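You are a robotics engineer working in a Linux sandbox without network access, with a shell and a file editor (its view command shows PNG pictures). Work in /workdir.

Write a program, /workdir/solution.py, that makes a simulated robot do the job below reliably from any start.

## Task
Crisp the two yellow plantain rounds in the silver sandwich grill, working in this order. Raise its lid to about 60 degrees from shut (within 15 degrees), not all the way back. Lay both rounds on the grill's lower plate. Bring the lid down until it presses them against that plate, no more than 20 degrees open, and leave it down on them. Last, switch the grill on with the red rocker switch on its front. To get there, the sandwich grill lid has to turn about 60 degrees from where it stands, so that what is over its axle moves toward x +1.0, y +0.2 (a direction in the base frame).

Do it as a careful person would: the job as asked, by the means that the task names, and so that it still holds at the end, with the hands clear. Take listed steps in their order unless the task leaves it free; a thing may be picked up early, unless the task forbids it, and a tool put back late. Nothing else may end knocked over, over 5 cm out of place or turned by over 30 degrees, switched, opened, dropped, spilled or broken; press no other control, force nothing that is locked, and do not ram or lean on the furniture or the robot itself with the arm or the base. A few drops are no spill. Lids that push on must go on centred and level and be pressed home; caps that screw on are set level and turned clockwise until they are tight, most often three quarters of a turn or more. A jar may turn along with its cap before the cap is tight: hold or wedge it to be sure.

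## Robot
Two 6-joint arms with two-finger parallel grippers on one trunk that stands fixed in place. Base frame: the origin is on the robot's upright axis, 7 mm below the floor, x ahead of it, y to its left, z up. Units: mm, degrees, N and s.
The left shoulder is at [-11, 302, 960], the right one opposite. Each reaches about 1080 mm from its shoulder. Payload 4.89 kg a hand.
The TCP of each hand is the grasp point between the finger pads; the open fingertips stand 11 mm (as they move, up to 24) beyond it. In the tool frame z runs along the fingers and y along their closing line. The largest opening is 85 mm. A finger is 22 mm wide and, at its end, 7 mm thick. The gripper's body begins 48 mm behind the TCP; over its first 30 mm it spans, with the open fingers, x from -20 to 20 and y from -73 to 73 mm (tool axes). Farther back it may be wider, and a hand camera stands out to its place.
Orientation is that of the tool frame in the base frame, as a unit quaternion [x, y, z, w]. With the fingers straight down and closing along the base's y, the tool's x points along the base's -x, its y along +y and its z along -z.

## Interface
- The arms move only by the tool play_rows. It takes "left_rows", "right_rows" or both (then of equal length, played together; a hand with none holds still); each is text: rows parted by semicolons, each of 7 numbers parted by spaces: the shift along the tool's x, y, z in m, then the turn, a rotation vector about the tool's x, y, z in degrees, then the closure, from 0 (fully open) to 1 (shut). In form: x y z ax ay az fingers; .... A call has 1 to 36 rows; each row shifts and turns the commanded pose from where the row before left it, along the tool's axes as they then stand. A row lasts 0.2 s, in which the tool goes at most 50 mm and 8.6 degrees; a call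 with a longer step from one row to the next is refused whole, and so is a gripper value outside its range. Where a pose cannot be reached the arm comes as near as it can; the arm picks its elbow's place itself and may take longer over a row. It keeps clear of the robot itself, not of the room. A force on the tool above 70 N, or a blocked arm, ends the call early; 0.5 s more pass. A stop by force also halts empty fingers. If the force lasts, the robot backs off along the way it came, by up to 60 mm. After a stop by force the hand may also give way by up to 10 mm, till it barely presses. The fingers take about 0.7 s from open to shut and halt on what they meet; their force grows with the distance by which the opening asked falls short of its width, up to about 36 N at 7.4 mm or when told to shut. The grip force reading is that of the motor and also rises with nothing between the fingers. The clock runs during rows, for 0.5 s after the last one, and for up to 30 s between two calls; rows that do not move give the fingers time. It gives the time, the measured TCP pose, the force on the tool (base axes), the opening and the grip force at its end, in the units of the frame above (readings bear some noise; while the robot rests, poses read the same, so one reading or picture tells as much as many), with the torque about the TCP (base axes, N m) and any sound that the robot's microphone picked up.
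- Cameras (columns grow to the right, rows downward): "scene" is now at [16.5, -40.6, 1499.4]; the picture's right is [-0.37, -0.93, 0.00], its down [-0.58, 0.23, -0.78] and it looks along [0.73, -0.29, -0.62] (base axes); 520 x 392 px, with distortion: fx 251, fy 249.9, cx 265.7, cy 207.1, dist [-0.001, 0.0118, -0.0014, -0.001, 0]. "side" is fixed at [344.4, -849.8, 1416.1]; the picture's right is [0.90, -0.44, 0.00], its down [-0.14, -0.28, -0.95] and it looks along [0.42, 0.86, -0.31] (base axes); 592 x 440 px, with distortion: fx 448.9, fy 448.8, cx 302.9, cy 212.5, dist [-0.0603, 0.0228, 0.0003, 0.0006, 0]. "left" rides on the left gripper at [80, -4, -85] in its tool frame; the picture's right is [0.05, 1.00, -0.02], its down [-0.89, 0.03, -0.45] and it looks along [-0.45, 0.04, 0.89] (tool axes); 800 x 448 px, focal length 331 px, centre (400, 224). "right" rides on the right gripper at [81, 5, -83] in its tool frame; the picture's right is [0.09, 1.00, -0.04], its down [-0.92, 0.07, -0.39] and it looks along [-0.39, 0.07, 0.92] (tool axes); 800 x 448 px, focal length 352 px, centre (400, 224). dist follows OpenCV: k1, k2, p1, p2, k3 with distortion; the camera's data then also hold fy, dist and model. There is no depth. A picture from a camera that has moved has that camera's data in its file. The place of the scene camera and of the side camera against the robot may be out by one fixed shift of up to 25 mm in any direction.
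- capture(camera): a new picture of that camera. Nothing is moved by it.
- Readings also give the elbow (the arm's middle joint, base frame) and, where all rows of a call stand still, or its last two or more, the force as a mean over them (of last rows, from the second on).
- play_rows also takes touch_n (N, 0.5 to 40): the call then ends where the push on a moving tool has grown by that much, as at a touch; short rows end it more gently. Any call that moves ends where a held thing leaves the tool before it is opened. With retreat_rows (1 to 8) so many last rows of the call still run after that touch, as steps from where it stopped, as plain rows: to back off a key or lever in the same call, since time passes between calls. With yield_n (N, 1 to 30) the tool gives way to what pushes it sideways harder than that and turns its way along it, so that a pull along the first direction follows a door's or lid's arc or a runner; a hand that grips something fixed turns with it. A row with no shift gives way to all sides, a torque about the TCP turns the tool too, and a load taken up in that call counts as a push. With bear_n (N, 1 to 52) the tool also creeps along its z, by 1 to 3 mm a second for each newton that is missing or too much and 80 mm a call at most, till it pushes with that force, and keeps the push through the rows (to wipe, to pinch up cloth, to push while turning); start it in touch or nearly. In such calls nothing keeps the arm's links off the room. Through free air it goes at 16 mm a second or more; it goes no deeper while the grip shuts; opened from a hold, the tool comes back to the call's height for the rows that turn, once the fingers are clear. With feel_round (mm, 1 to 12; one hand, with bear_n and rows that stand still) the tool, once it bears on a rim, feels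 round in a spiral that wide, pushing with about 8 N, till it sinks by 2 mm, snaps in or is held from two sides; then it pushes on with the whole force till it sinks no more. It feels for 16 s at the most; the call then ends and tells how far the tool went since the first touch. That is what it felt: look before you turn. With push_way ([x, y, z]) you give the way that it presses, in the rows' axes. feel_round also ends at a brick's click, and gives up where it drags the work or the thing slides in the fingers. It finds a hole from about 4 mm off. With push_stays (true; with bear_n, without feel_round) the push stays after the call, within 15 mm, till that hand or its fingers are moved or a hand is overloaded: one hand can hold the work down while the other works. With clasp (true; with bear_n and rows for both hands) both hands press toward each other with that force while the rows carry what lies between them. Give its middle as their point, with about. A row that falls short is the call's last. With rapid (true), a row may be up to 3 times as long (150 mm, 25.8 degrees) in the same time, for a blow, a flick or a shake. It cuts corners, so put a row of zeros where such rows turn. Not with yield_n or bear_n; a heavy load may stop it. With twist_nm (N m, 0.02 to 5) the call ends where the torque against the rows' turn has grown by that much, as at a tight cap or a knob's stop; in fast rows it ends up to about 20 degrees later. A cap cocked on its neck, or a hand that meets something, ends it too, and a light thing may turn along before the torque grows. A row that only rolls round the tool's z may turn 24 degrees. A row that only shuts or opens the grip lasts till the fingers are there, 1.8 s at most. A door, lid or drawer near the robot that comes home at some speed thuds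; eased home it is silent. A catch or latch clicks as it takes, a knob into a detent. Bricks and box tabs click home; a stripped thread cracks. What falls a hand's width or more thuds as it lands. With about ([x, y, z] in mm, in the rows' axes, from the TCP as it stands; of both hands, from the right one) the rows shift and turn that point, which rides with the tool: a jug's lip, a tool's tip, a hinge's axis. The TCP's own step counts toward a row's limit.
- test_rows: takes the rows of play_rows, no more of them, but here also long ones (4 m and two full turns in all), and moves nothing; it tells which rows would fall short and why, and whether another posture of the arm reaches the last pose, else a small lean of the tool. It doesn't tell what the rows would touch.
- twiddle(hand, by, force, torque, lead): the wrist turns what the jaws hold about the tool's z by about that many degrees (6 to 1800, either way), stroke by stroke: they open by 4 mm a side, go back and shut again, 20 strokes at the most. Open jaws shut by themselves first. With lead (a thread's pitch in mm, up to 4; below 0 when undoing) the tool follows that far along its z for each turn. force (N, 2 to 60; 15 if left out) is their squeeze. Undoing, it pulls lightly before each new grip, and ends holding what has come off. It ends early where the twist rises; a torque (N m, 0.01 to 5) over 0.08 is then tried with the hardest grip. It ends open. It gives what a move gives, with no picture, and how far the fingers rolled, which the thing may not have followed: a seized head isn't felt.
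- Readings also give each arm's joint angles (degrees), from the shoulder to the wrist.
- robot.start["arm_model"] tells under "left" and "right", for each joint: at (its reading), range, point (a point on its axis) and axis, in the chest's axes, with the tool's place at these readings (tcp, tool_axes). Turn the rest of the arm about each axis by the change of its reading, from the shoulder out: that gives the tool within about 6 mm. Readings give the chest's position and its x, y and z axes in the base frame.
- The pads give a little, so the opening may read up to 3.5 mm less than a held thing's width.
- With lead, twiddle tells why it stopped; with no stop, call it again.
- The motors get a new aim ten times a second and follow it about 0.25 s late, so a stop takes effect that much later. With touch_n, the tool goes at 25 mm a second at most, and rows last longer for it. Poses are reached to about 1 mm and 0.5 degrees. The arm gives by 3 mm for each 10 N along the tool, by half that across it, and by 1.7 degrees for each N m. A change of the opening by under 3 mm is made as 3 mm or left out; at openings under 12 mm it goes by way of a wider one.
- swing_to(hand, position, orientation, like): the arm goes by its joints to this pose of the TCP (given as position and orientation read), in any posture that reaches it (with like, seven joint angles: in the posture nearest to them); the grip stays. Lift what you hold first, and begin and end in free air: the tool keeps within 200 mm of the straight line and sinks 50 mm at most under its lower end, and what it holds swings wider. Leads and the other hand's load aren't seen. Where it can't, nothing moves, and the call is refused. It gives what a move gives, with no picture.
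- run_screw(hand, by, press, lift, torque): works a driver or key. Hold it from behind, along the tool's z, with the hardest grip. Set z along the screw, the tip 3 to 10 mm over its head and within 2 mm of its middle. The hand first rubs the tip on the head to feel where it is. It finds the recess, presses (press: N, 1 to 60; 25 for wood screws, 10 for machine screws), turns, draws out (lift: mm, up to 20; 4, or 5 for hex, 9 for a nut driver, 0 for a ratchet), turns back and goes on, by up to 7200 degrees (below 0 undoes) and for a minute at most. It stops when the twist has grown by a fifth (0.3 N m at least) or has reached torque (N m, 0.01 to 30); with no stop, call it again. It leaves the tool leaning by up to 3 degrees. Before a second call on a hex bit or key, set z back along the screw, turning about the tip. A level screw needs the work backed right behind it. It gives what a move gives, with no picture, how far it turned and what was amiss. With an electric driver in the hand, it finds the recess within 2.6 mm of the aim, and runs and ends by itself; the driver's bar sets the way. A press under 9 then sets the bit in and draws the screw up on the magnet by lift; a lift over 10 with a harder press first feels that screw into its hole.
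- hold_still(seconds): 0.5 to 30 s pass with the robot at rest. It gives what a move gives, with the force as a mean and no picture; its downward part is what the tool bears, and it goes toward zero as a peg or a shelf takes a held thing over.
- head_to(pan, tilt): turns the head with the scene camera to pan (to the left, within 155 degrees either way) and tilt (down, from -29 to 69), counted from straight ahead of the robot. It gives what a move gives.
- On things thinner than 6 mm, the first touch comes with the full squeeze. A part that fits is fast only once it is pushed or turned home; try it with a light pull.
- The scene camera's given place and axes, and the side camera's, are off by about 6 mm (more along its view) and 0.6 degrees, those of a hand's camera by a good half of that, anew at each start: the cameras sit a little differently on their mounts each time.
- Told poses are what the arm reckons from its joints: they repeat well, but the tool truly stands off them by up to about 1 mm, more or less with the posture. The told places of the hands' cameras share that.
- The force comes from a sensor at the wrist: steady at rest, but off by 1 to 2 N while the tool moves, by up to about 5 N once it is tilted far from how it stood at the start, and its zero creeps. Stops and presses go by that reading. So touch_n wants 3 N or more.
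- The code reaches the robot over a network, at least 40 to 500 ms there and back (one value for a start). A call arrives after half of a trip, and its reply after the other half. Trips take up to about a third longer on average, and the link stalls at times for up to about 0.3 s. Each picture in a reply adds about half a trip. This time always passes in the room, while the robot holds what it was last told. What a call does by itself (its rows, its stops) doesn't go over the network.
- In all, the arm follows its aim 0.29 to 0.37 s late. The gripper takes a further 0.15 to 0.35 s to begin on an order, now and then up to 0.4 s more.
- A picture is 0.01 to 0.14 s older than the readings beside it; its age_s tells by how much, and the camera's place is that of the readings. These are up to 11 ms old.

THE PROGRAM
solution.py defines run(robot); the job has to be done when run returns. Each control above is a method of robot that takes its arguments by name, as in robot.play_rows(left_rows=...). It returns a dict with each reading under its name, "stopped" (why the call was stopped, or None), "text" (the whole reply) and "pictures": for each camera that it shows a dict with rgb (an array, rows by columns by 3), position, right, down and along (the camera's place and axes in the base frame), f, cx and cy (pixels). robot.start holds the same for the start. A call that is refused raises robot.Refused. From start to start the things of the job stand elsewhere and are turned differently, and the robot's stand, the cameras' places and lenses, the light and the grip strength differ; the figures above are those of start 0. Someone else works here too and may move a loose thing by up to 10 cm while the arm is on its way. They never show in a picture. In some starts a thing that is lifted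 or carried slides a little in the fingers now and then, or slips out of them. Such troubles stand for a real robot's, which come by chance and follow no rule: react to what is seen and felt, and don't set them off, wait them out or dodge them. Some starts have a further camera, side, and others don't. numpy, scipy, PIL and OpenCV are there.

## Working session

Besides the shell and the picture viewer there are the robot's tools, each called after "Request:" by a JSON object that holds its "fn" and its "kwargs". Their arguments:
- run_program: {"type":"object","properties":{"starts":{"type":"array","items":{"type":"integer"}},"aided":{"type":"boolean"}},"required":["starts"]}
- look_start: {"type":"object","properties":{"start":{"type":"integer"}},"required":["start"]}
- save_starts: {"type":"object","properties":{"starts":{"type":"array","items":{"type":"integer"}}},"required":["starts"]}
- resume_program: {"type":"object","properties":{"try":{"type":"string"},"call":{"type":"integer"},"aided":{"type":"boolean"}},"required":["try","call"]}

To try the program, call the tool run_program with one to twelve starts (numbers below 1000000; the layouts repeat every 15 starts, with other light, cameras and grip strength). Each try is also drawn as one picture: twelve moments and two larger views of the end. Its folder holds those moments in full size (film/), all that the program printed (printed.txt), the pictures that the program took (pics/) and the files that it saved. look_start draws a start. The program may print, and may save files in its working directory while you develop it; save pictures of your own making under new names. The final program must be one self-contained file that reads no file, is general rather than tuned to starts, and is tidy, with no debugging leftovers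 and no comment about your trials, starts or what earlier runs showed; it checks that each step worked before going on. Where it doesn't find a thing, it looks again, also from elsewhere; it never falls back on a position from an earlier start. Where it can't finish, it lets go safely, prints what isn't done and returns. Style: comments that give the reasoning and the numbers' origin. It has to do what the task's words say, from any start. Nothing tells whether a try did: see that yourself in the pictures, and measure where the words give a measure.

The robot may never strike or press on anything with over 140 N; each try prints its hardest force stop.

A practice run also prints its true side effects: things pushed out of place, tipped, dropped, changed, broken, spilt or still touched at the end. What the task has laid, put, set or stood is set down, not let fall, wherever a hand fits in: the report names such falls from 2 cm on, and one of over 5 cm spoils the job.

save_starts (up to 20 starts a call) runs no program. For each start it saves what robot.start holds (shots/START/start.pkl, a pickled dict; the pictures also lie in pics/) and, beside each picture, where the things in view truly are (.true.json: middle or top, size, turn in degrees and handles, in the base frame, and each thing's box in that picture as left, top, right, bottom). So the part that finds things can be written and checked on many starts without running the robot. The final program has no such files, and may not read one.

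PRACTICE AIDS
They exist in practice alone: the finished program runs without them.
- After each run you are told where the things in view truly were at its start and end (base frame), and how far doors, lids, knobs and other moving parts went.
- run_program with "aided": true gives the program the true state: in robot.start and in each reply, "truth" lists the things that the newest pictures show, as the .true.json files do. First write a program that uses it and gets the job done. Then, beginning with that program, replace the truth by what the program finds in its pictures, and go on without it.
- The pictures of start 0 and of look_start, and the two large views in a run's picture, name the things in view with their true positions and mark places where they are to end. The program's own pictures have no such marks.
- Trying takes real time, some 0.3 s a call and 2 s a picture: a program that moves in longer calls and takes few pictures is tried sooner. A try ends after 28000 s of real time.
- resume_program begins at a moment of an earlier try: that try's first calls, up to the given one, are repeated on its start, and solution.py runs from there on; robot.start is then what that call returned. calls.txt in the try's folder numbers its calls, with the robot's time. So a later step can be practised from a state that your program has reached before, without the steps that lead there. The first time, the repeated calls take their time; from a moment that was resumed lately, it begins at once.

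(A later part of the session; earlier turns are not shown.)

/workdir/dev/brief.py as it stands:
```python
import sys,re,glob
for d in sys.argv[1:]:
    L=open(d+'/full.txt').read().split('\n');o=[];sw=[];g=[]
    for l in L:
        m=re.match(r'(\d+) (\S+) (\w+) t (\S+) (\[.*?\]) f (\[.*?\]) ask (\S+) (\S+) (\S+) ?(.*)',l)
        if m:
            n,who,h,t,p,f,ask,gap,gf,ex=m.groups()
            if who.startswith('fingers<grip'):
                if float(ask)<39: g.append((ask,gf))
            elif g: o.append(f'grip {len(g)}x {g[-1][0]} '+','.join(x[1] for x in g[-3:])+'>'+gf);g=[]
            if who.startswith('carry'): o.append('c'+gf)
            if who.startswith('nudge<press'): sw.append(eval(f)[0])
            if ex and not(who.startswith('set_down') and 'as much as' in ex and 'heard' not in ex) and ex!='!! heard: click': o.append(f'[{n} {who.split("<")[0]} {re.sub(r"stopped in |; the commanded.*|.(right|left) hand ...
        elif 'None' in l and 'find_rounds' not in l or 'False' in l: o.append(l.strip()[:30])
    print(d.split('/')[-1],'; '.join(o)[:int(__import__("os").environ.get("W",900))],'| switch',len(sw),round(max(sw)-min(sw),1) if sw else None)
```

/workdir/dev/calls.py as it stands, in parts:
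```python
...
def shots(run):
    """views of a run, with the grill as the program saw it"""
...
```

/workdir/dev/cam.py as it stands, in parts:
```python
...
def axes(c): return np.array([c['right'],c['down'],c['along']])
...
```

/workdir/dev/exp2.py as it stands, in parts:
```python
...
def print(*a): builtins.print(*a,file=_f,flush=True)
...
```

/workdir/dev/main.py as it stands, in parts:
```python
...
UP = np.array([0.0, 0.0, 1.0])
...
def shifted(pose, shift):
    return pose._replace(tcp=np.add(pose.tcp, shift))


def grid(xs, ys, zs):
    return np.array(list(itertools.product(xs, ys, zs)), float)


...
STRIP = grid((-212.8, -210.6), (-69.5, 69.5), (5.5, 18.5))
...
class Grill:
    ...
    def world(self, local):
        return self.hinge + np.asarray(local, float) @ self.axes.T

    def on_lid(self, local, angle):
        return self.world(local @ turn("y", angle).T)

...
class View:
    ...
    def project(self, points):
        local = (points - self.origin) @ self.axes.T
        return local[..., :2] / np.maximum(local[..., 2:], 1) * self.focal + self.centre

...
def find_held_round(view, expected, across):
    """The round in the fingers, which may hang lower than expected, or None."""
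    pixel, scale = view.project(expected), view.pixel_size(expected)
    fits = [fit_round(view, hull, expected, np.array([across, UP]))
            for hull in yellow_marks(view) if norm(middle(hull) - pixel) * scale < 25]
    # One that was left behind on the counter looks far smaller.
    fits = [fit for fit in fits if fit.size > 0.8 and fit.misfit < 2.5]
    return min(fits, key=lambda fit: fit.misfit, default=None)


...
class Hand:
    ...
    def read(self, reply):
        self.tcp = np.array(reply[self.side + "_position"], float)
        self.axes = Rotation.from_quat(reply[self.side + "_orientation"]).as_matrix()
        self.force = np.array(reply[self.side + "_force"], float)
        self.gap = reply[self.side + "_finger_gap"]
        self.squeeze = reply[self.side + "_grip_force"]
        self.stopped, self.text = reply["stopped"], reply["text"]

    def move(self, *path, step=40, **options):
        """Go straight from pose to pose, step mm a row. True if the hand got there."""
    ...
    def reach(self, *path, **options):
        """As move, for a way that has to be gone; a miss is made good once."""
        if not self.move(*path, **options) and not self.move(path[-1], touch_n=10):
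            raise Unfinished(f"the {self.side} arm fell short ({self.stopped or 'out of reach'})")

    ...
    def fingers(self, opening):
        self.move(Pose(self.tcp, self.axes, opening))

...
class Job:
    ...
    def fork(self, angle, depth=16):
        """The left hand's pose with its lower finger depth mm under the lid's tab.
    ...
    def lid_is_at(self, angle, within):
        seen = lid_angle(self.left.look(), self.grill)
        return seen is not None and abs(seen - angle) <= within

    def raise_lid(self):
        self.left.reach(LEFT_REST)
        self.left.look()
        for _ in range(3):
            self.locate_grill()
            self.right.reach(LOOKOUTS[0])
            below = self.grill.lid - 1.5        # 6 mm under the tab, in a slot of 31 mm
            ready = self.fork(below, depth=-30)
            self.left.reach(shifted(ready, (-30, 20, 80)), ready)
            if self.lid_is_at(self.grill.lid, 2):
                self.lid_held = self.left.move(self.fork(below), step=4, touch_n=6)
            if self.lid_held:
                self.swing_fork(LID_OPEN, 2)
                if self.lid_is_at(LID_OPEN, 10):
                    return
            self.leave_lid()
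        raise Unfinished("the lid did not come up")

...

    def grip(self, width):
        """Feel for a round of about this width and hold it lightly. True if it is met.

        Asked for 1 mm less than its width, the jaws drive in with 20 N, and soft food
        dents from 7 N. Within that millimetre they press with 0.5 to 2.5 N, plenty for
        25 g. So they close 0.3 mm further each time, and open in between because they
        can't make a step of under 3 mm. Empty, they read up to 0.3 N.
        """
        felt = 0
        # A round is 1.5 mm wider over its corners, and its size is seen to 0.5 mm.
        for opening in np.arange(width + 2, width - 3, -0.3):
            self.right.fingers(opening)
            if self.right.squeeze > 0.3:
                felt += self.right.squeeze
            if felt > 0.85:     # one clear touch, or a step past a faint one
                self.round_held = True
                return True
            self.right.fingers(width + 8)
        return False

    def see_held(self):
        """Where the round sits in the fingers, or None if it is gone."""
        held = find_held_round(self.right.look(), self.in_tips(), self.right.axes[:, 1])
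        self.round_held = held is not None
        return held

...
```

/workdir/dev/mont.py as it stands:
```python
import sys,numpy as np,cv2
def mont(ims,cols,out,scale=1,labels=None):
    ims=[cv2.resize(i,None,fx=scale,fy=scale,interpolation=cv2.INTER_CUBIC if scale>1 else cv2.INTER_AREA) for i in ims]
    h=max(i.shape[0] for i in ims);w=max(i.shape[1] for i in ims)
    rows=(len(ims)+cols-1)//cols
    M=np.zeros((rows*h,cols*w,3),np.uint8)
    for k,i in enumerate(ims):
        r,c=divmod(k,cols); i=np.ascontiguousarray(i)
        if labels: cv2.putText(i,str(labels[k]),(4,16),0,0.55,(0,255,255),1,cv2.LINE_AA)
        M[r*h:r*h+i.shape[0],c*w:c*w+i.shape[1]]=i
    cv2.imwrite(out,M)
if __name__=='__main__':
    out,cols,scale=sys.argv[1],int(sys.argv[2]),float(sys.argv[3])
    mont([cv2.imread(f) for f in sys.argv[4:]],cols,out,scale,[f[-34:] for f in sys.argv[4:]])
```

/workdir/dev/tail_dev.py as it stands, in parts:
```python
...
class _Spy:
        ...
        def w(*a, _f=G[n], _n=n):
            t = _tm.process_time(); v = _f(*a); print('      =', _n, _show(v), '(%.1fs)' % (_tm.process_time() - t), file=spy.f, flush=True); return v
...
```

Request:
{"fn": "run_program", "kwargs": {"starts": [300,301,302,303,304,305,306,307,308,309,310,311]}}

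```text
start 300: the program ran to its end; ended at 149 s after 85 calls; force stops 0; side effects: none; picture: runs/017_start300/film.png
truly, at the start (base frame, mm): sandwich grill lid middle [853.0, -76.0, 1009.0], turned to -0.0 degrees (shut 0.0, open 100.0); fried plantain round middle [703.0, -337.0, 930.0], turned -4.0 degrees; fried plantain round middle [648.0, 21.0, 930.0], turned -90.0 degrees; sandwich grill switch middle [771.0, -177.0, 948.0], turned to -7.0 degrees (shut -7.0, open 7.0); front right burner grate middle [511.0, 275.0, 931.0], turned -86.0 degrees; front right burner cap middle [511.0, 274.0, 929.0], turned -86.0 degrees
truly, at the end (base frame, mm): sandwich grill lid middle [855.0, -76.0, 1020.0], turned to 5.6 degrees (shut 0.0, open 100.0); fried plantain round middle [849.0, -111.0, 990.0], turned 34.0 degrees; sandwich grill plate top [860.0, -75.0, 977.0], turned -80.0 degrees; fried plantain round middle [838.0, -47.0, 990.0], turned -82.0 degrees; sandwich grill switch middle [771.0, -177.0, 947.0], turned to 7.0 degrees (shut -7.0, open 7.0); front right burner grate middle [511.0, 275.0, 931.0], turned -86.0 degrees; front right burner cap middle [511.0, 274.0, 929.0], turned -86.0 degrees; front right burner knob middle [356.0, 213.0, 843.0], turned to 0.0 degrees (shut 0.0, open 190.0); back right burner knob middle [347.0, 300.0, 843.0], turned to 0.0 degrees (shut 0.0, open 190.0)
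truly, parts that move: sandwich grill lid turns from 0 (shut) to 100 (open) degrees: -0 at the start, -0 to 60.1 on the way, 5.6 at the end; sandwich grill switch turns from -7 (shut) to 7 (open) degrees: -7 at the start, -7 to 7 on the way, 7 at the end; front right burner knob turns from 0 (shut) to 190 (open) degrees: 0 at the start, 0 to 0 on the way, 0 at the end; back right burner knob turns from 0 (shut) to 190 (open) degrees: 0 at the start, 0 to 0 on the way, 0 at the end; coffee maker switch turns from -7 (shut) to 7 (open) degrees: -7 at the start, -7 to -7 on the way, -7 at the end; coffee maker lid turns from 0 (shut) to 100 (open) degrees: -0 at the start, -0 to -0 on the way, -0 at the end; microwave door turns from 0 (shut) to 100 (open) degrees: 0 at the start, 0 to 0 on the way, 0 at the end
Done: the lid lies on both rounds at 6 degrees, the lamp is lit.

start 301: the program ran to its end; ended at 190 s after 108 calls; force stops 0; side effects: none; picture: runs/017_start301/film.png
truly, at the start (base frame, mm): sandwich grill lid middle [873.0, -200.0, 995.0], turned to -0.0 degrees (shut 0.0, open 100.0); fried plantain round middle [524.0, -381.0, 916.0], turned -39.0 degrees; fried plantain round middle [637.0, -306.0, 916.0], turned 127.0 degrees; sandwich grill switch middle [782.0, -293.0, 933.0], turned to -7.0 degrees (shut -7.0, open 7.0)
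truly, at the end (base frame, mm): sandwich grill lid middle [875.0, -200.0, 1006.0], turned to 5.6 degrees (shut 0.0, open 100.0); fried plantain round middle [864.0, -234.0, 976.0], turned 15.0 degrees; sandwich grill plate top [880.0, -199.0, 963.0], turned -85.0 degrees; fried plantain round middle [860.0, -171.0, 976.0], turned 156.0 degrees; sandwich grill switch middle [782.0, -293.0, 933.0], turned to 7.0 degrees (shut -7.0, open 7.0); front right burner grate middle [552.0, 181.0, 917.0], turned -90.0 degrees; front right burner cap middle [552.0, 181.0, 915.0], turned -90.0 degrees; back right burner knob middle [401.0, 218.0, 829.0], turned to 0.0 degrees (shut 0.0, open 190.0); front right burner knob middle [402.0, 131.0, 829.0], turned to 0.0 degrees (shut 0.0, open 190.0)
truly, parts that move: sandwich grill lid turns from 0 (shut) to 100 (open) degrees: -0 at the start, -0 to 59.9 on the way, 5.6 at the end; sandwich grill switch turns from -7 (shut) to 7 (open) degrees: -7 at the start, -7 to 7 on the way, 7 at the end; back right burner knob turns from 0 (shut) to 190 (open) degrees: 0 at the start, 0 to 0 on the way, 0 at the end; front right burner knob turns from 0 (shut) to 190 (open) degrees: 0 at the start, 0 to 0 on the way, 0 at the end; coffee maker switch turns from -7 (shut) to 7 (open) degrees: -7 at the start, -7 to -7 on the way, -7 at the end; coffee maker lid turns from 0 (shut) to 100 (open) degrees: -0 at the start, -0 to -0 on the way, -0 at the end
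Done: the lid lies on both rounds at 5 degrees, the lamp is lit.

start 302: the program ran to its end; ended at 137 s after 81 calls; force stops 0; side effects: none; picture: runs/017_start302/film.png
truly, at the start (base frame, mm): sandwich grill lid middle [832.0, -137.0, 1002.0], turned to -0.0 degrees (shut 0.0, open 100.0); fried plantain round middle [473.0, -221.0, 923.0], turned 32.0 degrees; fried plantain round middle [494.0, -380.0, 923.0], turned 156.0 degrees; sandwich grill switch middle [743.0, -232.0, 940.0], turned to -7.0 degrees (shut -7.0, open 7.0); front right burner grate middle [503.0, 226.0, 924.0], turned -89.0 degrees; front right burner cap middle [503.0, 226.0, 922.0], turned -89.0 degrees
truly, at the end (base frame, mm): sandwich grill lid middle [834.0, -136.0, 1013.0], turned to 5.6 degrees (shut 0.0, open 100.0); fried plantain round middle [818.0, -110.0, 983.0], turned 47.0 degrees; sandwich grill plate top [839.0, -136.0, 970.0], turned -84.0 degrees; fried plantain round middle [827.0, -175.0, 983.0], turned -168.0 degrees; sandwich grill switch middle [743.0, -232.0, 940.0], turned to 7.0 degrees (shut -7.0, open 7.0); front right burner grate middle [503.0, 226.0, 924.0], turned -89.0 degrees; front right burner cap middle [503.0, 226.0, 922.0], turned -89.0 degrees; front right burner knob middle [354.0, 184.0, 836.0], turned to 0.0 degrees (shut 0.0, open 190.0); back right burner knob middle [351.0, 271.0, 836.0], turned to 0.0 degrees (shut 0.0, open 190.0)
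truly, parts that move: sandwich grill lid turns from 0 (shut) to 100 (open) degrees: -0 at the start, -0 to 60.1 on the way, 5.6 at the end; sandwich grill switch turns from -7 (shut) to 7 (open) degrees: -7 at the start, -7 to 7 on the way, 7 at the end; front right burner knob turns from 0 (shut) to 190 (open) degrees: 0 at the start, 0 to 0 on the way, 0 at the end; back right burner knob turns from 0 (shut) to 190 (open) degrees: 0 at the start, 0 to 0 on the way, 0 at the end; coffee maker switch turns from -7 (shut) to 7 (open) degrees: -7 at the start, -7 to -7 on the way, -7 at the end; coffee maker lid turns from 0 (shut) to 100 (open) degrees: -0 at the start, -0 to -0 on the way, -0 at the end
Done: the lid lies on both rounds at 5 degrees, the lamp is lit.

start 303: the program ran to its end; ended at 153 s after 89 calls; force stops 0; side effects: none; picture: runs/017_start303/film.png
truly, at the start (base frame, mm): sandwich grill lid middle [830.0, -136.0, 1011.0], turned to -0.0 degrees (shut 0.0, open 100.0); fried plantain round middle [597.0, -528.0, 933.0], turned 54.0 degrees; fried plantain round middle [611.0, -155.0, 933.0], turned 99.0 degrees; sandwich grill switch middle [744.0, -234.0, 950.0], turned to -7.0 degrees (shut -7.0, open 7.0); front right burner grate middle [490.0, 216.0, 933.0], turned -83.0 degrees; front right burner cap middle [490.0, 216.0, 932.0], turned -83.0 degrees
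truly, at the end (base frame, mm): sandwich grill lid middle [832.0, -135.0, 1022.0], turned to 5.6 degrees (shut 0.0, open 100.0); fried plantain round middle [813.0, -107.0, 993.0], turned 109.0 degrees; sandwich grill plate top [837.0, -135.0, 980.0], turned -82.0 degrees; fried plantain round middle [823.0, -172.0, 993.0], turned 117.0 degrees; sandwich grill switch middle [744.0, -234.0, 950.0], turned to 7.0 degrees (shut -7.0, open 7.0); front right burner grate middle [490.0, 216.0, 933.0], turned -83.0 degrees; front right burner cap middle [490.0, 216.0, 932.0], turned -83.0 degrees; front right burner knob middle [341.0, 168.0, 846.0], turned to 0.0 degrees (shut 0.0, open 190.0); back right burner knob middle [334.0, 255.0, 846.0], turned to 0.0 degrees (shut 0.0, open 190.0)
truly, parts that move: sandwich grill lid turns from 0 (shut) to 100 (open) degrees: -0 at the start, -0 to 60.1 on the way, 5.6 at the end; sandwich grill switch turns from -7 (shut) to 7 (open) degrees: -7 at the start, -7 to 7 on the way, 7 at the end; front right burner knob turns from 0 (shut) to 190 (open) degrees: 0 at the start, 0 to 0 on the way, 0 at the end; back right burner knob turns from 0 (shut) to 190 (open) degrees: 0 at the start, 0 to 0 on the way, 0 at the end; coffee maker switch turns from -7 (shut) to 7 (open) degrees: -7 at the start, -7 to -7 on the way, -7 at the end; coffee maker lid turns from 0 (shut) to 100 (open) degrees: -0 at the start, -0 to -0 on the way, -0 at the end; microwave door turns from 0 (shut) to 100 (open) degrees: 0 at the start, 0 to 0 on the way, 0 at the end; left hot plate knob turns from 0 (shut) to 180 (open) degrees: 0 at the start, 0 to 0 on the way, 0 at the end
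Done: the lid lies on both rounds at 5 degrees, the lamp is lit.

start 304: the program ran to its end; ended at 156 s after 81 calls; force stops 0; side effects: none; picture: runs/017_start304/film.png
truly, at the start (base frame, mm): sandwich grill lid middle [850.0, -135.0, 1003.0], turned to -0.0 degrees (shut 0.0, open 100.0); fried plantain round middle [642.0, -188.0, 925.0], turned 27.0 degrees; fried plantain round middle [506.0, -401.0, 925.0], turned 124.0 degrees; sandwich grill switch middle [763.0, -232.0, 942.0], turned to -7.0 degrees (shut -7.0, open 7.0); front right burner grate middle [517.0, 229.0, 925.0], turned -82.0 degrees; front right burner cap middle [517.0, 229.0, 924.0], turned -82.0 degrees
truly, at the end (base frame, mm): sandwich grill lid middle [852.0, -135.0, 1014.0], turned to 5.6 degrees (shut 0.0, open 100.0); fried plantain round middle [846.0, -169.0, 984.0], turned 48.0 degrees; sandwich grill plate top [857.0, -134.0, 972.0], turned -83.0 degrees; fried plantain round middle [837.0, -108.0, 984.0], turned 163.0 degrees; sandwich grill switch middle [763.0, -232.0, 941.0], turned to 7.0 degrees (shut -7.0, open 7.0); front right burner grate middle [517.0, 229.0, 925.0], turned -82.0 degrees; front right burner cap middle [517.0, 229.0, 924.0], turned -82.0 degrees; front right burner knob middle [366.0, 177.0, 838.0], turned to 0.0 degrees (shut 0.0, open 190.0); back right burner knob middle [361.0, 264.0, 838.0], turned to 0.0 degrees (shut 0.0, open 190.0)
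truly, parts that move: sandwich grill lid turns from 0 (shut) to 100 (open) degrees: -0 at the start, -0 to 60.2 on the way, 5.6 at the end; sandwich grill switch turns from -7 (shut) to 7 (open) degrees: -7 at the start, -7 to 7 on the way, 7 at the end; front right burner knob turns from 0 (shut) to 190 (open) degrees: 0 at the start, 0 to 0 on the way, 0 at the end; back right burner knob turns from 0 (shut) to 190 (open) degrees: 0 at the start, 0 to 0 on the way, 0 at the end; coffee maker switch turns from -7 (shut) to 7 (open) degrees: -7 at the start, -7 to -7 on the way, -7 at the end; coffee maker lid turns from 0 (shut) to 100 (open) degrees: -0 at the start, -0 to -0 on the way, -0 at the end
Done: the lid lies on both rounds at 6 degrees, the lamp is lit.

start 305: the program ran to its end; ended at 182 s after 104 calls; force stops 0; side effects: none; picture: runs/017_start305/film.png
truly, at the start (base frame, mm): sandwich grill lid middle [820.0, -78.0, 1005.0], turned to -0.0 degrees (shut 0.0, open 100.0); fried plantain round middle [677.0, -245.0, 926.0], turned -63.0 degrees; fried plantain round middle [552.0, 24.0, 926.0], turned 24.0 degrees; sandwich grill switch middle [740.0, -181.0, 943.0], turned to -7.0 degrees (shut -7.0, open 7.0); front right burner grate middle [468.0, 261.0, 927.0], turned -83.0 degrees; front right burner cap middle [468.0, 261.0, 925.0], turned -83.0 degrees
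truly, at the end (base frame, mm): sandwich grill lid middle [822.0, -78.0, 1016.0], turned to 5.6 degrees (shut 0.0, open 100.0); fried plantain round middle [819.0, -115.0, 986.0], turned -33.0 degrees; sandwich grill plate top [827.0, -77.0, 973.0], turned -79.0 degrees; fried plantain round middle [805.0, -50.0, 986.0], turned 34.0 degrees; sandwich grill switch middle [740.0, -181.0, 943.0], turned to 7.0 degrees (shut -7.0, open 7.0); front right burner grate middle [468.0, 261.0, 927.0], turned -83.0 degrees; front right burner cap middle [468.0, 261.0, 925.0], turned -83.0 degrees; front right burner knob middle [317.0, 201.0, 839.0], turned to 0.0 degrees (shut 0.0, open 190.0); back right burner knob middle [306.0, 287.0, 839.0], turned to 0.0 degrees (shut 0.0, open 190.0); back right burner grate middle [703.0, 280.0, 927.0], turned -82.0 degrees
truly, parts that move: sandwich grill lid turns from 0 (shut) to 100 (open) degrees: -0 at the start, -0 to 59.6 on the way, 5.6 at the end; sandwich grill switch turns from -7 (shut) to 7 (open) degrees: -7 at the start, -7 to 7 on the way, 7 at the end; front right burner knob turns from 0 (shut) to 190 (open) degrees: 0 at the start, 0 to 0 on the way, 0 at the end; back right burner knob turns from 0 (shut) to 190 (open) degrees: 0 at the start, 0 to 0 on the way, 0 at the end; coffee maker switch turns from -7 (shut) to 7 (open) degrees: -7 at the start, -7 to -7 on the way, -7 at the end; coffee maker lid turns from 0 (shut) to 100 (open) degrees: -0 at the start, -0 to -0 on the way, -0 at the end
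Done: the lid lies on both rounds at 6 degrees, the lamp is lit.

start 306: the program ran to its end; ended at 153 s after 86 calls; force stops 0; side effects: none; picture: runs/017_start306/film.png
truly, at the start (base frame, mm): sandwich grill lid middle [882.0, -72.0, 1001.0], turned to -0.0 degrees (shut 0.0, open 100.0); fried plantain round middle [618.0, -372.0, 923.0], turned -1.0 degrees; fried plantain round middle [556.0, -230.0, 923.0], turned 93.0 degrees; sandwich grill switch middle [798.0, -171.0, 940.0], turned to -7.0 degrees (shut -7.0, open 7.0)
truly, at the end (base frame, mm): sandwich grill lid middle [884.0, -71.0, 1013.0], turned to 5.6 degrees (shut 0.0, open 100.0); fried plantain round middle [877.0, -108.0, 983.0], turned 37.0 degrees; sandwich grill plate top [889.0, -71.0, 970.0], turned -81.0 degrees; fried plantain round middle [867.0, -43.0, 983.0], turned 117.0 degrees; sandwich grill switch middle [798.0, -171.0, 940.0], turned to 7.0 degrees (shut -7.0, open 7.0); front right burner grate middle [543.0, 280.0, 923.0], turned -85.0 degrees; front right burner cap middle [543.0, 280.0, 922.0], turned -85.0 degrees; front right burner knob middle [389.0, 226.0, 836.0], turned to 0.0 degrees (shut 0.0, open 190.0); back right burner knob middle [382.0, 312.0, 836.0], turned to 0.0 degrees (shut 0.0, open 190.0)
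truly, parts that move: sandwich grill lid turns from 0 (shut) to 100 (open) degrees: -0 at the start, -0 to 59.7 on the way, 5.6 at the end; sandwich grill switch turns from -7 (shut) to 7 (open) degrees: -7 at the start, -7 to 7 on the way, 7 at the end; front right burner knob turns from 0 (shut) to 190 (open) degrees: 0 at the start, 0 to 0 on the way, 0 at the end; back right burner knob turns from 0 (shut) to 190 (open) degrees: 0 at the start, 0 to 0 on the way, 0 at the end; coffee maker switch turns from -7 (shut) to 7 (open) degrees: -7 at the start, -7 to -7 on the way, -7 at the end; coffee maker lid turns from 0 (shut) to 100 (open) degrees: -0 at the start, -0 to -0 on the way, -0 at the end; microwave door turns from 0 (shut) to 100 (open) degrees: 0 at the start, 0 to 0 on the way, 0 at the end
Done: the lid lies on both rounds at 6 degrees, the lamp is lit.

start 307: the program ran to its end; ended at 149 s after 83 calls; force stops 0; side effects: none; picture: runs/017_start307/film.png
truly, at the start (base frame, mm): sandwich grill lid middle [860.0, -157.0, 1006.0], turned to -0.0 degrees (shut 0.0, open 100.0); fried plantain round middle [489.0, -271.0, 928.0], turned 170.0 degrees; fried plantain round middle [595.0, -1.0, 928.0], turned -28.0 degrees; sandwich grill switch middle [766.0, -247.0, 945.0], turned to -7.0 degrees (shut -7.0, open 7.0)
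truly, at the end (base frame, mm): sandwich grill lid middle [862.0, -157.0, 1018.0], turned to 5.7 degrees (shut 0.0, open 100.0); fried plantain round middle [848.0, -129.0, 988.0], turned -171.0 degrees; sandwich grill plate top [867.0, -156.0, 975.0], turned -87.0 degrees; fried plantain round middle [854.0, -192.0, 988.0], turned -26.0 degrees; sandwich grill switch middle [766.0, -247.0, 945.0], turned to 7.0 degrees (shut -7.0, open 7.0); front right burner grate middle [559.0, 228.0, 928.0], turned -91.0 degrees; front right burner cap middle [559.0, 228.0, 927.0], turned -91.0 degrees; front right burner knob middle [401.0, 190.0, 841.0], turned to 0.0 degrees (shut 0.0, open 190.0); back right burner knob middle [402.0, 277.0, 841.0], turned to 0.0 degrees (shut 0.0, open 190.0)
truly, parts that move: sandwich grill lid turns from 0 (shut) to 100 (open) degrees: -0 at the start, -0 to 59.8 on the way, 5.7 at the end; sandwich grill switch turns from -7 (shut) to 7 (open) degrees: -7 at the start, -7 to 7 on the way, 7 at the end; front right burner knob turns from 0 (shut) to 190 (open) degrees: 0 at the start, 0 to 0 on the way, 0 at the end; back right burner knob turns from 0 (shut) to 190 (open) degrees: 0 at the start, 0 to 0 on the way, 0 at the end; coffee maker switch turns from -7 (shut) to 7 (open) degrees: -7 at the start, -7 to -7 on the way, -7 at the end; coffee maker lid turns from 0 (shut) to 100 (open) degrees: -0 at the start, -0 to -0 on the way, -0 at the end
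Done: the lid lies on both rounds at 6 degrees, the lamp is lit.

start 308: the program ran to its end; ended at 161 s after 90 calls; force stops 0; side effects: none; picture: runs/017_start308/film.png
truly, at the start (base frame, mm): sandwich grill lid middle [851.0, -112.0, 1007.0], turned to -0.0 degrees (shut 0.0, open 100.0); fried plantain round middle [635.0, -559.0, 928.0], turned 13.0 degrees; fried plantain round middle [587.0, -368.0, 928.0], turned 145.0 degrees; sandwich grill switch middle [768.0, -213.0, 945.0], turned to -7.0 degrees (shut -7.0, open 7.0); front right burner grate middle [505.0, 231.0, 929.0], turned -82.0 degrees; front right burner cap middle [505.0, 231.0, 927.0], turned -82.0 degrees
truly, at the end (base frame, mm): sandwich grill lid middle [853.0, -112.0, 1018.0], turned to 5.6 degrees (shut 0.0, open 100.0); fried plantain round middle [848.0, -148.0, 988.0], turned 72.0 degrees; sandwich grill plate top [858.0, -111.0, 975.0], turned -80.0 degrees; fried plantain round middle [836.0, -87.0, 988.0], turned -177.0 degrees; sandwich grill switch middle [768.0, -213.0, 945.0], turned to 7.0 degrees (shut -7.0, open 7.0); front right burner grate middle [505.0, 231.0, 929.0], turned -82.0 degrees; front right burner cap middle [505.0, 231.0, 927.0], turned -82.0 degrees; front right burner knob middle [354.0, 177.0, 841.0], turned to 0.0 degrees (shut 0.0, open 190.0); back right burner knob middle [345.0, 264.0, 841.0], turned to 0.0 degrees (shut 0.0, open 190.0)
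truly, parts that move: sandwich grill lid turns from 0 (shut) to 100 (open) degrees: -0 at the start, -0 to 59.6 on the way, 5.6 at the end; sandwich grill switch turns from -7 (shut) to 7 (open) degrees: -7 at the start, -7 to 7 on the way, 7 at the end; front right burner knob turns from 0 (shut) to 190 (open) degrees: 0 at the start, 0 to 0 on the way, 0 at the end; back right burner knob turns from 0 (shut) to 190 (open) degrees: 0 at the start, 0 to 0 on the way, 0 at the end; coffee maker switch turns from -7 (shut) to 7 (open) degrees: -7 at the start, -7 to -7 on the way, -7 at the end; coffee maker lid turns from 0 (shut) to 100 (open) degrees: -0 at the start, -0 to -0 on the way, -0 at the end; microwave door turns from 0 (shut) to 100 (open) degrees: 0 at the start, 0 to 0 on the way, 0 at the end
Done: the lid lies on both rounds at 5 degrees, the lamp is lit.

start 309: the program ran to its end; ended at 177 s after 114 calls; force stops 0; side effects: none; picture: runs/017_start309/film.png
truly, at the start (base frame, mm): sandwich grill lid middle [835.0, -139.0, 999.0], turned to -0.0 degrees (shut 0.0, open 100.0); fried plantain round middle [507.0, -275.0, 920.0], turned 115.0 degrees; fried plantain round middle [576.0, -265.0, 920.0], turned -81.0 degrees; sandwich grill switch middle [741.0, -229.0, 938.0], turned to -7.0 degrees (shut -7.0, open 7.0)
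truly, at the end (base frame, mm): sandwich grill lid middle [837.0, -139.0, 1010.0], turned to 5.6 degrees (shut 0.0, open 100.0); fried plantain round middle [823.0, -111.0, 980.0], turned 135.0 degrees; sandwich grill plate top [842.0, -139.0, 967.0], turned -87.0 degrees; fried plantain round middle [827.0, -175.0, 980.0], turned -40.0 degrees; sandwich grill switch middle [741.0, -229.0, 937.0], turned to 7.0 degrees (shut -7.0, open 7.0); front right burner grate middle [530.0, 252.0, 921.0], turned -93.0 degrees; front right burner cap middle [530.0, 252.0, 919.0], turned -93.0 degrees; front right burner knob middle [376.0, 208.0, 833.0], turned to 0.0 degrees (shut 0.0, open 190.0); back right burner knob middle [378.0, 295.0, 833.0], turned to 0.0 degrees (shut 0.0, open 190.0)
truly, parts that move: sandwich grill lid turns from 0 (shut) to 100 (open) degrees: -0 at the start, -0 to 60.1 on the way, 5.6 at the end; sandwich grill switch turns from -7 (shut) to 7 (open) degrees: -7 at the start, -7 to 7 on the way, 7 at the end; front right burner knob turns from 0 (shut) to 190 (open) degrees: 0 at the start, 0 to 0 on the way, 0 at the end; back right burner knob turns from 0 (shut) to 190 (open) degrees: 0 at the start, 0 to 0 on the way, 0 at the end; coffee maker switch turns from -7 (shut) to 7 (open) degrees: -7 at the start, -7 to -7 on the way, -7 at the end; coffee maker lid turns from 0 (shut) to 100 (open) degrees: -0 at the start, -0 to -0 on the way, -0 at the end
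Done: the lid lies on both rounds at 6 degrees, the lamp is lit.

start 310: the program ran to its end; ended at 177 s after 97 calls; force stops 0; side effects: none; picture: runs/017_start310/film.png
truly, at the start (base frame, mm): sandwich grill lid middle [822.0, -126.0, 1005.0], turned to -0.0 degrees (shut 0.0, open 100.0); fried plantain round middle [448.0, -419.0, 926.0], turned 2.0 degrees; fried plantain round middle [580.0, -245.0, 926.0], turned 138.0 degrees; sandwich grill switch middle [732.0, -220.0, 943.0], turned to -7.0 degrees (shut -7.0, open 7.0); front right burner grate middle [497.0, 253.0, 927.0], turned -87.0 degrees; hood light switch middle [674.0, 161.0, 1620.0], turned to -7.0 degrees (shut -7.0, open 7.0); front right burner cap middle [497.0, 252.0, 925.0], turned -87.0 degrees
truly, at the end (base frame, mm): sandwich grill lid middle [824.0, -126.0, 1016.0], turned to 5.8 degrees (shut 0.0, open 100.0); fried plantain round middle [810.0, -98.0, 986.0], turned 50.0 degrees; sandwich grill plate top [829.0, -125.0, 973.0], turned -85.0 degrees; fried plantain round middle [817.0, -162.0, 986.0], turned 159.0 degrees; sandwich grill switch middle [732.0, -220.0, 943.0], turned to 7.0 degrees (shut -7.0, open 7.0); front right burner grate middle [497.0, 253.0, 927.0], turned -87.0 degrees; front right burner cap middle [497.0, 252.0, 925.0], turned -87.0 degrees; front right burner knob middle [348.0, 201.0, 839.0], turned to 0.0 degrees (shut 0.0, open 190.0); back right burner knob middle [346.0, 288.0, 839.0], turned to 0.0 degrees (shut 0.0, open 190.0)
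truly, parts that move: sandwich grill lid turns from 0 (shut) to 100 (open) degrees: -0 at the start, -0 to 59.8 on the way, 5.8 at the end; sandwich grill switch turns from -7 (shut) to 7 (open) degrees: -7 at the start, -7 to 7 on the way, 7 at the end; hood light switch turns from -7 (shut) to 7 (open) degrees: -7 at the start, -7 to -7 on the way, -7 at the end; front right burner knob turns from 0 (shut) to 190 (open) degrees: 0 at the start, 0 to 0 on the way, 0 at the end; back right burner knob turns from 0 (shut) to 190 (open) degrees: 0 at the start, 0 to 0 on the way, 0 at the end; coffee maker switch turns from -7 (shut) to 7 (open) degrees: -7 at the start, -7 to -7 on the way, -7 at the end; coffee maker lid turns from 0 (shut) to 100 (open) degrees: -0 at the start, -0 to -0 on the way, -0 at the end; microwave door turns from 0 (shut) to 100 (open) degrees: 0 at the start, 0 to 0 on the way, 0 at the end
Done: the lid lies on both rounds at 6 degrees, the lamp is lit.

start 311: the program ran to its end; ended at 148 s after 87 calls; force stops 0; side effects: none; picture: runs/017_start311/film.png
truly, at the start (base frame, mm): sandwich grill lid middle [805.0, -262.0, 998.0], turned to -0.0 degrees (shut 0.0, open 100.0); fried plantain round middle [468.0, -524.0, 919.0], turned 177.0 degrees; fried plantain round middle [592.0, -519.0, 919.0], turned 65.0 degrees; sandwich grill switch middle [702.0, -342.0, 936.0], turned to -7.0 degrees (shut -7.0, open 7.0); coffee maker lid middle [799.0, -585.0, 1158.0], turned to -0.0 degrees (shut 0.0, open 100.0)
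truly, at the end (base frame, mm): sandwich grill lid middle [807.0, -262.0, 1008.0], turned to 5.5 degrees (shut 0.0, open 100.0); fried plantain round middle [795.0, -231.0, 979.0], turned -136.0 degrees; sandwich grill plate top [812.0, -262.0, 966.0], turned -93.0 degrees; fried plantain round middle [792.0, -295.0, 979.0], turned 108.0 degrees; sandwich grill switch middle [703.0, -342.0, 936.0], turned to 7.0 degrees (shut -7.0, open 7.0); front right burner grate middle [541.0, 152.0, 920.0], turned -97.0 degrees; front right burner cap middle [541.0, 152.0, 918.0], turned -97.0 degrees; back right burner knob middle [391.0, 214.0, 832.0], turned to 0.0 degrees (shut 0.0, open 190.0); front right burner knob middle [381.0, 128.0, 832.0], turned to 0.0 degrees (shut 0.0, open 190.0); oven dial middle [407.0, 353.0, 828.0], turned to 0.0 degrees (shut 0.0, open 280.0)
truly, parts that move: sandwich grill lid turns from 0 (shut) to 100 (open) degrees: -0 at the start, -0 to 60.2 on the way, 5.5 at the end; sandwich grill switch turns from -7 (shut) to 7 (open) degrees: -7 at the start, -7 to 7 on the way, 7 at the end; coffee maker lid turns from 0 (shut) to 100 (open) degrees: -0 at the start, -0 to -0 on the way, -0 at the end; back right burner knob turns from 0 (shut) to 190 (open) degrees: 0 at the start, 0 to 0 on the way, 0 at the end; front right burner knob turns from 0 (shut) to 190 (open) degrees: 0 at the start, 0 to 0 on the way, 0 at the end; oven dial turns from 0 (shut) to 280 (open) degrees: 0 at the start, 0 to 0 on the way, 0 at the end; coffee maker switch turns from -7 (shut) to 7 (open) degrees: -7 at the start, -7 to -7 on the way, -7 at the end; microwave door turns from 0 (shut) to 100 (open) degrees: 0 at the start, 0 to 0 on the way, 0 at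 the end
Done: the lid lies on both rounds at 5 degrees, the lamp is lit.
```

```bash
cd /workdir && python3 dev/brief.py runs/017_* | sed 's/017_start//'; grep -h find_held runs/017_*/full.txt | awk '{print $(NF-2), $(NF-1)}' | sort -n | sed -n '1,3p;$p'
```

```text
300 grip 4x 35.2 0.1,0.8,0.5>0.6; c0.5; grip 7x 34.9 0.7,0.3,0.9>1.5; c2.0 | switch 6 4.2
301 grip 6x 35.0 0.0,0.5,0.6>0.0; c0.0; = find_held_round None (0.0s); grip 7x 34.6 0.4,0.1,0.8>1.2; c1.2; grip 4x 35.7 0.0,0.1,1.3>0.6; c0.2 | switch 4 10.1
302 grip 5x 35.5 0.1,0.0,1.1>0.2; c0.3; grip 4x 35.6 0.1,0.1,1.3>0.9; c1.0 | switch 6 4.7
303 grip 8x 34.5 0.0,0.1,1.5>1.0; c1.3; grip 5x 35.3 0.0,0.5,0.9>0.3; c0.6 | switch 6 4.9
304 grip 4x 35.5 0.2,0.0,1.1>0.5; c1.1; grip 5x 35.5 0.1,0.1,1.0>1.0; c1.2 | switch 6 6.5
305 = lid_angle None (0.0s); grip 4x 35.5 0.4,0.1,1.4>0.4; c1.1; grip 8x 34.5 0.2,0.0,1.0>1.0; c1.2 | switch 7 7.6
306 grip 6x 34.8 0.1,0.7,1.9>1.2; c1.2; grip 6x 35.1 0.1,0.1,1.1>1.1; c1.4 | switch 5 2.5
307 grip 5x 35.4 0.0,0.1,0.9>0.5; c1.3; grip 5x 34.9 0.3,0.6,1.2>1.4; c1.2 | switch 6 7.0
308 grip 6x 35.1 0.0,0.6,0.7>0.4; c0.9; grip 7x 34.8 0.3,0.1,1.1>1.6; c1.4 | switch 7 6.1
309 grip 8x 34.6 0.0,0.2,1.3>0.6; c1.4; grip 5x 35.2 0.1,0.6,0.4>0.0; c0.0; = find_held_round None (0.1s); grip 7x 34.6 0.4,0.2,0.8>1.2; c1.2 | switch 4 3.5
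310 grip 6x 35.2 0.0,0.5,0.5>0.6; c0.2; grip 7x 34.9 0.3,0.1,1.6>1.2; c1.3 | switch 5 1.8
311 grip 5x 35.5 0.0,0.1,1.0>0.5; c0.8; grip 7x 34.7 0.6,0.3,0.8>0.6; c1.8 | switch 5 3.7
find_held_round None
find_held_round None
0.859 0.402
1.028 1.102
```

```bash
cd /workdir/dev && grep -B3 -A12 "lid_angle None" ../runs/017_start305/full.txt | cut -c1-130; for s in 301 309; do grep -B3 -A9 "held_round None" ../runs/017_start$s/full.txt | grep -E "carry|find_rounds \[R" | cut -c1-170; done; python3 - <<'E'
import calls,main as M,cv2,numpy as np
from mont import mont
S=calls.shots('../runs/017_start305')
I=[i for i in S if S[i]['who'].startswith('lid_is')]
ims=[]
for i in I:
    d=S[i];v=d['view'];im=np.ascontiguousarray(v.rgb[:,:,::-1]);g=d['grill']
    a=0 if d['gap']>60 else 60
    for p in v.project(g.on_lid(M.grid([M.STRIP[0,0]],(52,68),(-1,6,12,36,42)),a)): cv2.circle(im,tuple(np.round(p).astype(int).tolist()),1,(0,255,0),-1)
    ims.append(im)
mont(ims,2,'/workdir/pics/m.png',0.75,[str(i) for i in I])
E
```

```text
8 raise_lid<<module> left t 14.3 [679.2, -94.4, 1050.0] f [0.2, -3.2, 0.4] ask 85.0 85.1 0.2 
9 lid_is_at<raise_lid capture left
      = fit_mount [ 2.77  0.65 -0.19 -0.3  -0.17 -0.25] (0.3s)
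      = lid_angle None (0.0s)
10 nudge<leave_lid left t 16.7 [642.7, -101.4, 1076.4] f [0.2, -3.2, -0.1] ask 85.0 85.1 0.0 
11 leave_lid<raise_lid left t 21.0 [399.9, 199.8, 1250.4] f [0.1, -0.7, 0.2] ask 85.0 85.1 0.1 
12 front_view<close_in right t 23.8 [637.0, -115.5, 1076.2] f [-1.1, -2.1, 0.7] ask 85.0 85.1 0.0 
13 front_view<close_in capture right
      = find_grill G[932.3 -55.  988.2] 11.31 lid 0.00 (0.0s)
14 raise_lid<<module> right t 26.9 [399.2, -300.4, 1278.5] f [-0.2, -1.8, 0.5] ask 85.0 85.1 0.0 
15 raise_lid<<module> left t 30.5 [679.5, -93.6, 1050.4] f [0.2, -2.8, 0.5] ask 85.0 85.1 0.1 
16 lid_is_at<raise_lid capture left
      = lid_angle 1.75 (0.0s)
17 raise_lid<<module> left t 33.9 [718.2, -85.0, 1024.1] f [-0.1, -2.5, 0.3] ask 85.0 85.1 0.1 
18 swing_fork<raise_lid left t 41.0 [809.4, -59.2, 1212.2] f [-2.5, -3.7, -0.3] ask 28.0 27.9 1.2 
19 lid_is_at<raise_lid capture left
33 carry<lay_rounds right t 57.7 [853.6, -175.3, 1007.0] f [0.2, -1.6, -1.2] ask 35.0 35.1 0.0 
34 see_held<carry capture right
      = find_rounds [R[ 521.  -380.2  917.1] 1.009 0.187, R[ 635.6 -305.   917.1] 0.999 0.203] (0.2s)
62 carry<lay_rounds right t 94.0 [819.7, -178.6, 1012.8] f [-0.1, -0.3, 0.3] ask 35.2 35.3 0.0 
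63 see_held<carry capture right
      = find_rounds [R[ 823.2 -109.2  981.3] 0.994 0.331] (0.1s)
      = find_rounds [R[ 572.3 -265.8  921.3] 1.005 0.267, R[ 821.6 -110.5  981.3] 1.02 0.325] (0.1s)
```

View /workdir/pics/m.png

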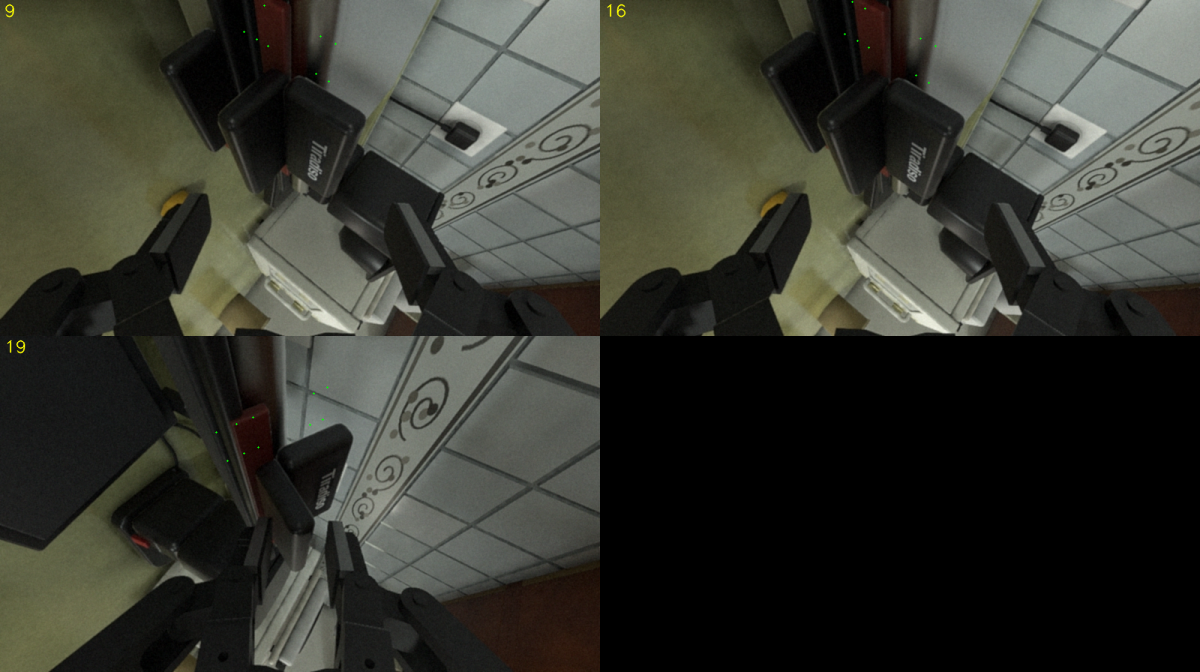

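```bash
cd /workdir/dev && python3 - <<'E'
import calls,main as M,numpy as np,glob,os,pickle
rows=[];H=[]
for run in sorted(glob.glob('../runs/00[789]*')+glob.glob('../runs/01[4-7]*')):
    S=calls.shots(run)
    I=[i for i in S if S[i]['who'].startswith('lid_is')]
    if I:
        d=S[I[0]];g=d['grill'];v=d['view'];J=M.Job.__new__(M.Job);J.grill=g
        band=M.grid([M.STRIP[0,0]],(52,68),(-1,42))
        o=[v.focal]
        for depth in (-30,-50,-70,-90):
            o.append(v.project(g.on_lid(band,0)-(J.fork(-1.5,depth).tcp-d['tcp']))[:,1].min())
        o.append(S[I[-1]]['view'].project(g.on_lid(band,60))[:,1].min())
        rows.append(o)
    for i,d in S.items():
        if d['who'].startswith('see_held') and '009' not in run:
            e=d['tcp']-2*M.UP+15*d['axes'][:,2];h=M.find_held_round(d['view'],e,d['axes'][:,1])
            if h: H.append((round(h.centre[2]-e[2],1),round((h.centre-e)@d['axes'][:,1],1),round(h.size,2),round(h.misfit,2),run[8:],i))
rows=np.array(rows);print(rows.min(0),rows.max(0))
H.sort();print(len(H))
for h in H[:9]+H[-2:]: print(*h)
E
```

```text
[ 279.1    -3.35  -44.73  -79.62 -109.44   68.2 ] [347.9  106.51  73.74  47.04  25.48 164.44]
320
-24.5 0.4 0.88 0.34 017_start309 61
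-24.3 1.1 0.87 0.41 015_start111 295
-23.6 0.1 0.86 0.4 017_start301 32
-4.5 -0.4 0.99 0.39 015_start122 434
-4.1 0.2 0.98 0.57 015_start111 419
-3.4 -0.4 1.0 0.41 015_start111 421
-3.2 0.4 0.99 0.5 015_start106 27
-2.9 -0.4 0.86 0.63 008_start12 39
-2.9 0.5 0.91 0.51 008_start0 39
1.3 0.7 1.0 1.05 017_start311 30
1.4 -0.4 1.03 1.1 017_start310 43
```

```bash
cd /workdir/dev && python3 - <<'E'
s=open('main.py').read()
def rep(a,b):
    global s
    assert s.count(a)==1,(s.count(a),a)
    s=s.replace(a,b)
rep('''    # One that was left behind on the counter looks far smaller.
    fits = [fit for fit in fits if fit.size > 0.8 and fit.misfit < 2.5]
''','''    # The pads end 15 mm under its top edge; one left on the counter seems 24 mm lower.
    fits = [fit for fit in fits
            if norm(fit.centre - expected) < 16 and fit.size > 0.75 and fit.misfit < 2.5]
''')
rep('''            self.left.reach(shifted(ready, (-30, 20, 80)), ready)
            if self.lid_is_at(self.grill.lid, 2):
                self.lid_held = self.left.move(self.fork(below), step=4, touch_n=6)
''','''            behind = shifted(ready, -50 * ready.axes[:, 2])     # has the strip well in view
            self.left.reach(shifted(behind, 60 * UP), behind)
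            if self.lid_is_at(self.grill.lid, 2):
                self.lid_held = self.left.move(ready, self.fork(below), step=4, touch_n=6)
''')
old=s[s.index("    def grip(self, width):"):s.index("    def see_held")]
rep(old,'''    def grip(self, width):
        """Feel for a round of about this width and hold it lightly. True if it is met.

        Asked for 1 mm less than its width, the jaws drive in with 20 N, and soft food
        dents from 7 N. Within that millimetre they press with 0.5 to 2.5 N, plenty for
        25 g. So they close a little further each time, and open in between because
        they can't make a step of under 3 mm.
        """
        # A round is 1.5 mm wider over its corners, and its size is seen to 0.5 mm.
        opening, touches = width + 2, 0
        while opening > width - 3:
            self.right.fingers(opening)
            if self.right.squeeze > 0.3:    # empty jaws read no more
                # A first faint touch fades as the round gives, so it must be firm to
                # count; each further one leaves less of the millimetre to go on in.
                if self.right.squeeze > 1.35 - 0.25 * touches:
                    self.round_held = True
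                    return True
                touches += 1
            self.right.fingers(width + 8)
            opening -= 0.15 if touches else 0.3
        return False

''')
open('main.py','w').write(s)
E
python3 - <<'E'
import calls,main as M,numpy as np,glob,os,pickle
R={}
def add(k,px): R.setdefault(k,[]).append([*px.min(0),*px.max(0)])
for run in sorted(glob.glob('../runs/00[789]*')+glob.glob('../runs/01[467]*')):
    S=calls.shots(run)
    for i,d in S.items():
        g=d['grill'];v=d['view'];w=d['who']
        if w.startswith('lid_is') and d['gap']>60: add('lid behind',v.project(g.on_lid(M.grid([M.STRIP[0,0]],(52,68),(-1,42)),0)+50*d['axes'][:,2]))
        if w.startswith('front_view'):
            add('front',v.project(np.r_[g.on_lid(M.STRIP,0),g.on_lid(M.STRIP,6),g.world(M.ROCKER),g.world([M.LAMP])]))
            tips=v.project(d['tcp']+M.grid((-11,11),(-42,42),[11])@d['axes'].T)
            add('front: tips-strip rows',np.array([[v.focal,tips[:,1].min()-v.project(g.on_lid(M.STRIP,6))[:,1].max()]]))
        if w.startswith('look_at_plate'): add('plate',v.project(g.world(M.grid((-145,-105),(-55,50),(-15,11)))));add('plate all',v.project(g.world(M.grid((-230,-30),(-110,110),(-15,11)))))
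        if d['gap']>84: add('fingers '+d['hand'],v.project(d['tcp']+M.grid((-11,11),(-49,49),[11,-26])@d['axes'].T))
for k in R: a=np.array(R[k]);print(k,np.round(a[:,:2].min(0)),np.round(a[:,2:].max(0)))
E
cat main.py stress.py tail_dev.py > ../solution.py
```

```text
fingers left [159. 250.] [650. 495.]
fingers right [130. 241.] [642. 499.]
front [230. 136.] [537. 325.]
front: tips-strip rows [281. -23.] [352.   9.]
lid behind [314.   3.] [446. 169.]
plate [273. 202.] [472. 339.]
plate all [160.  73.] [619. 372.]
```

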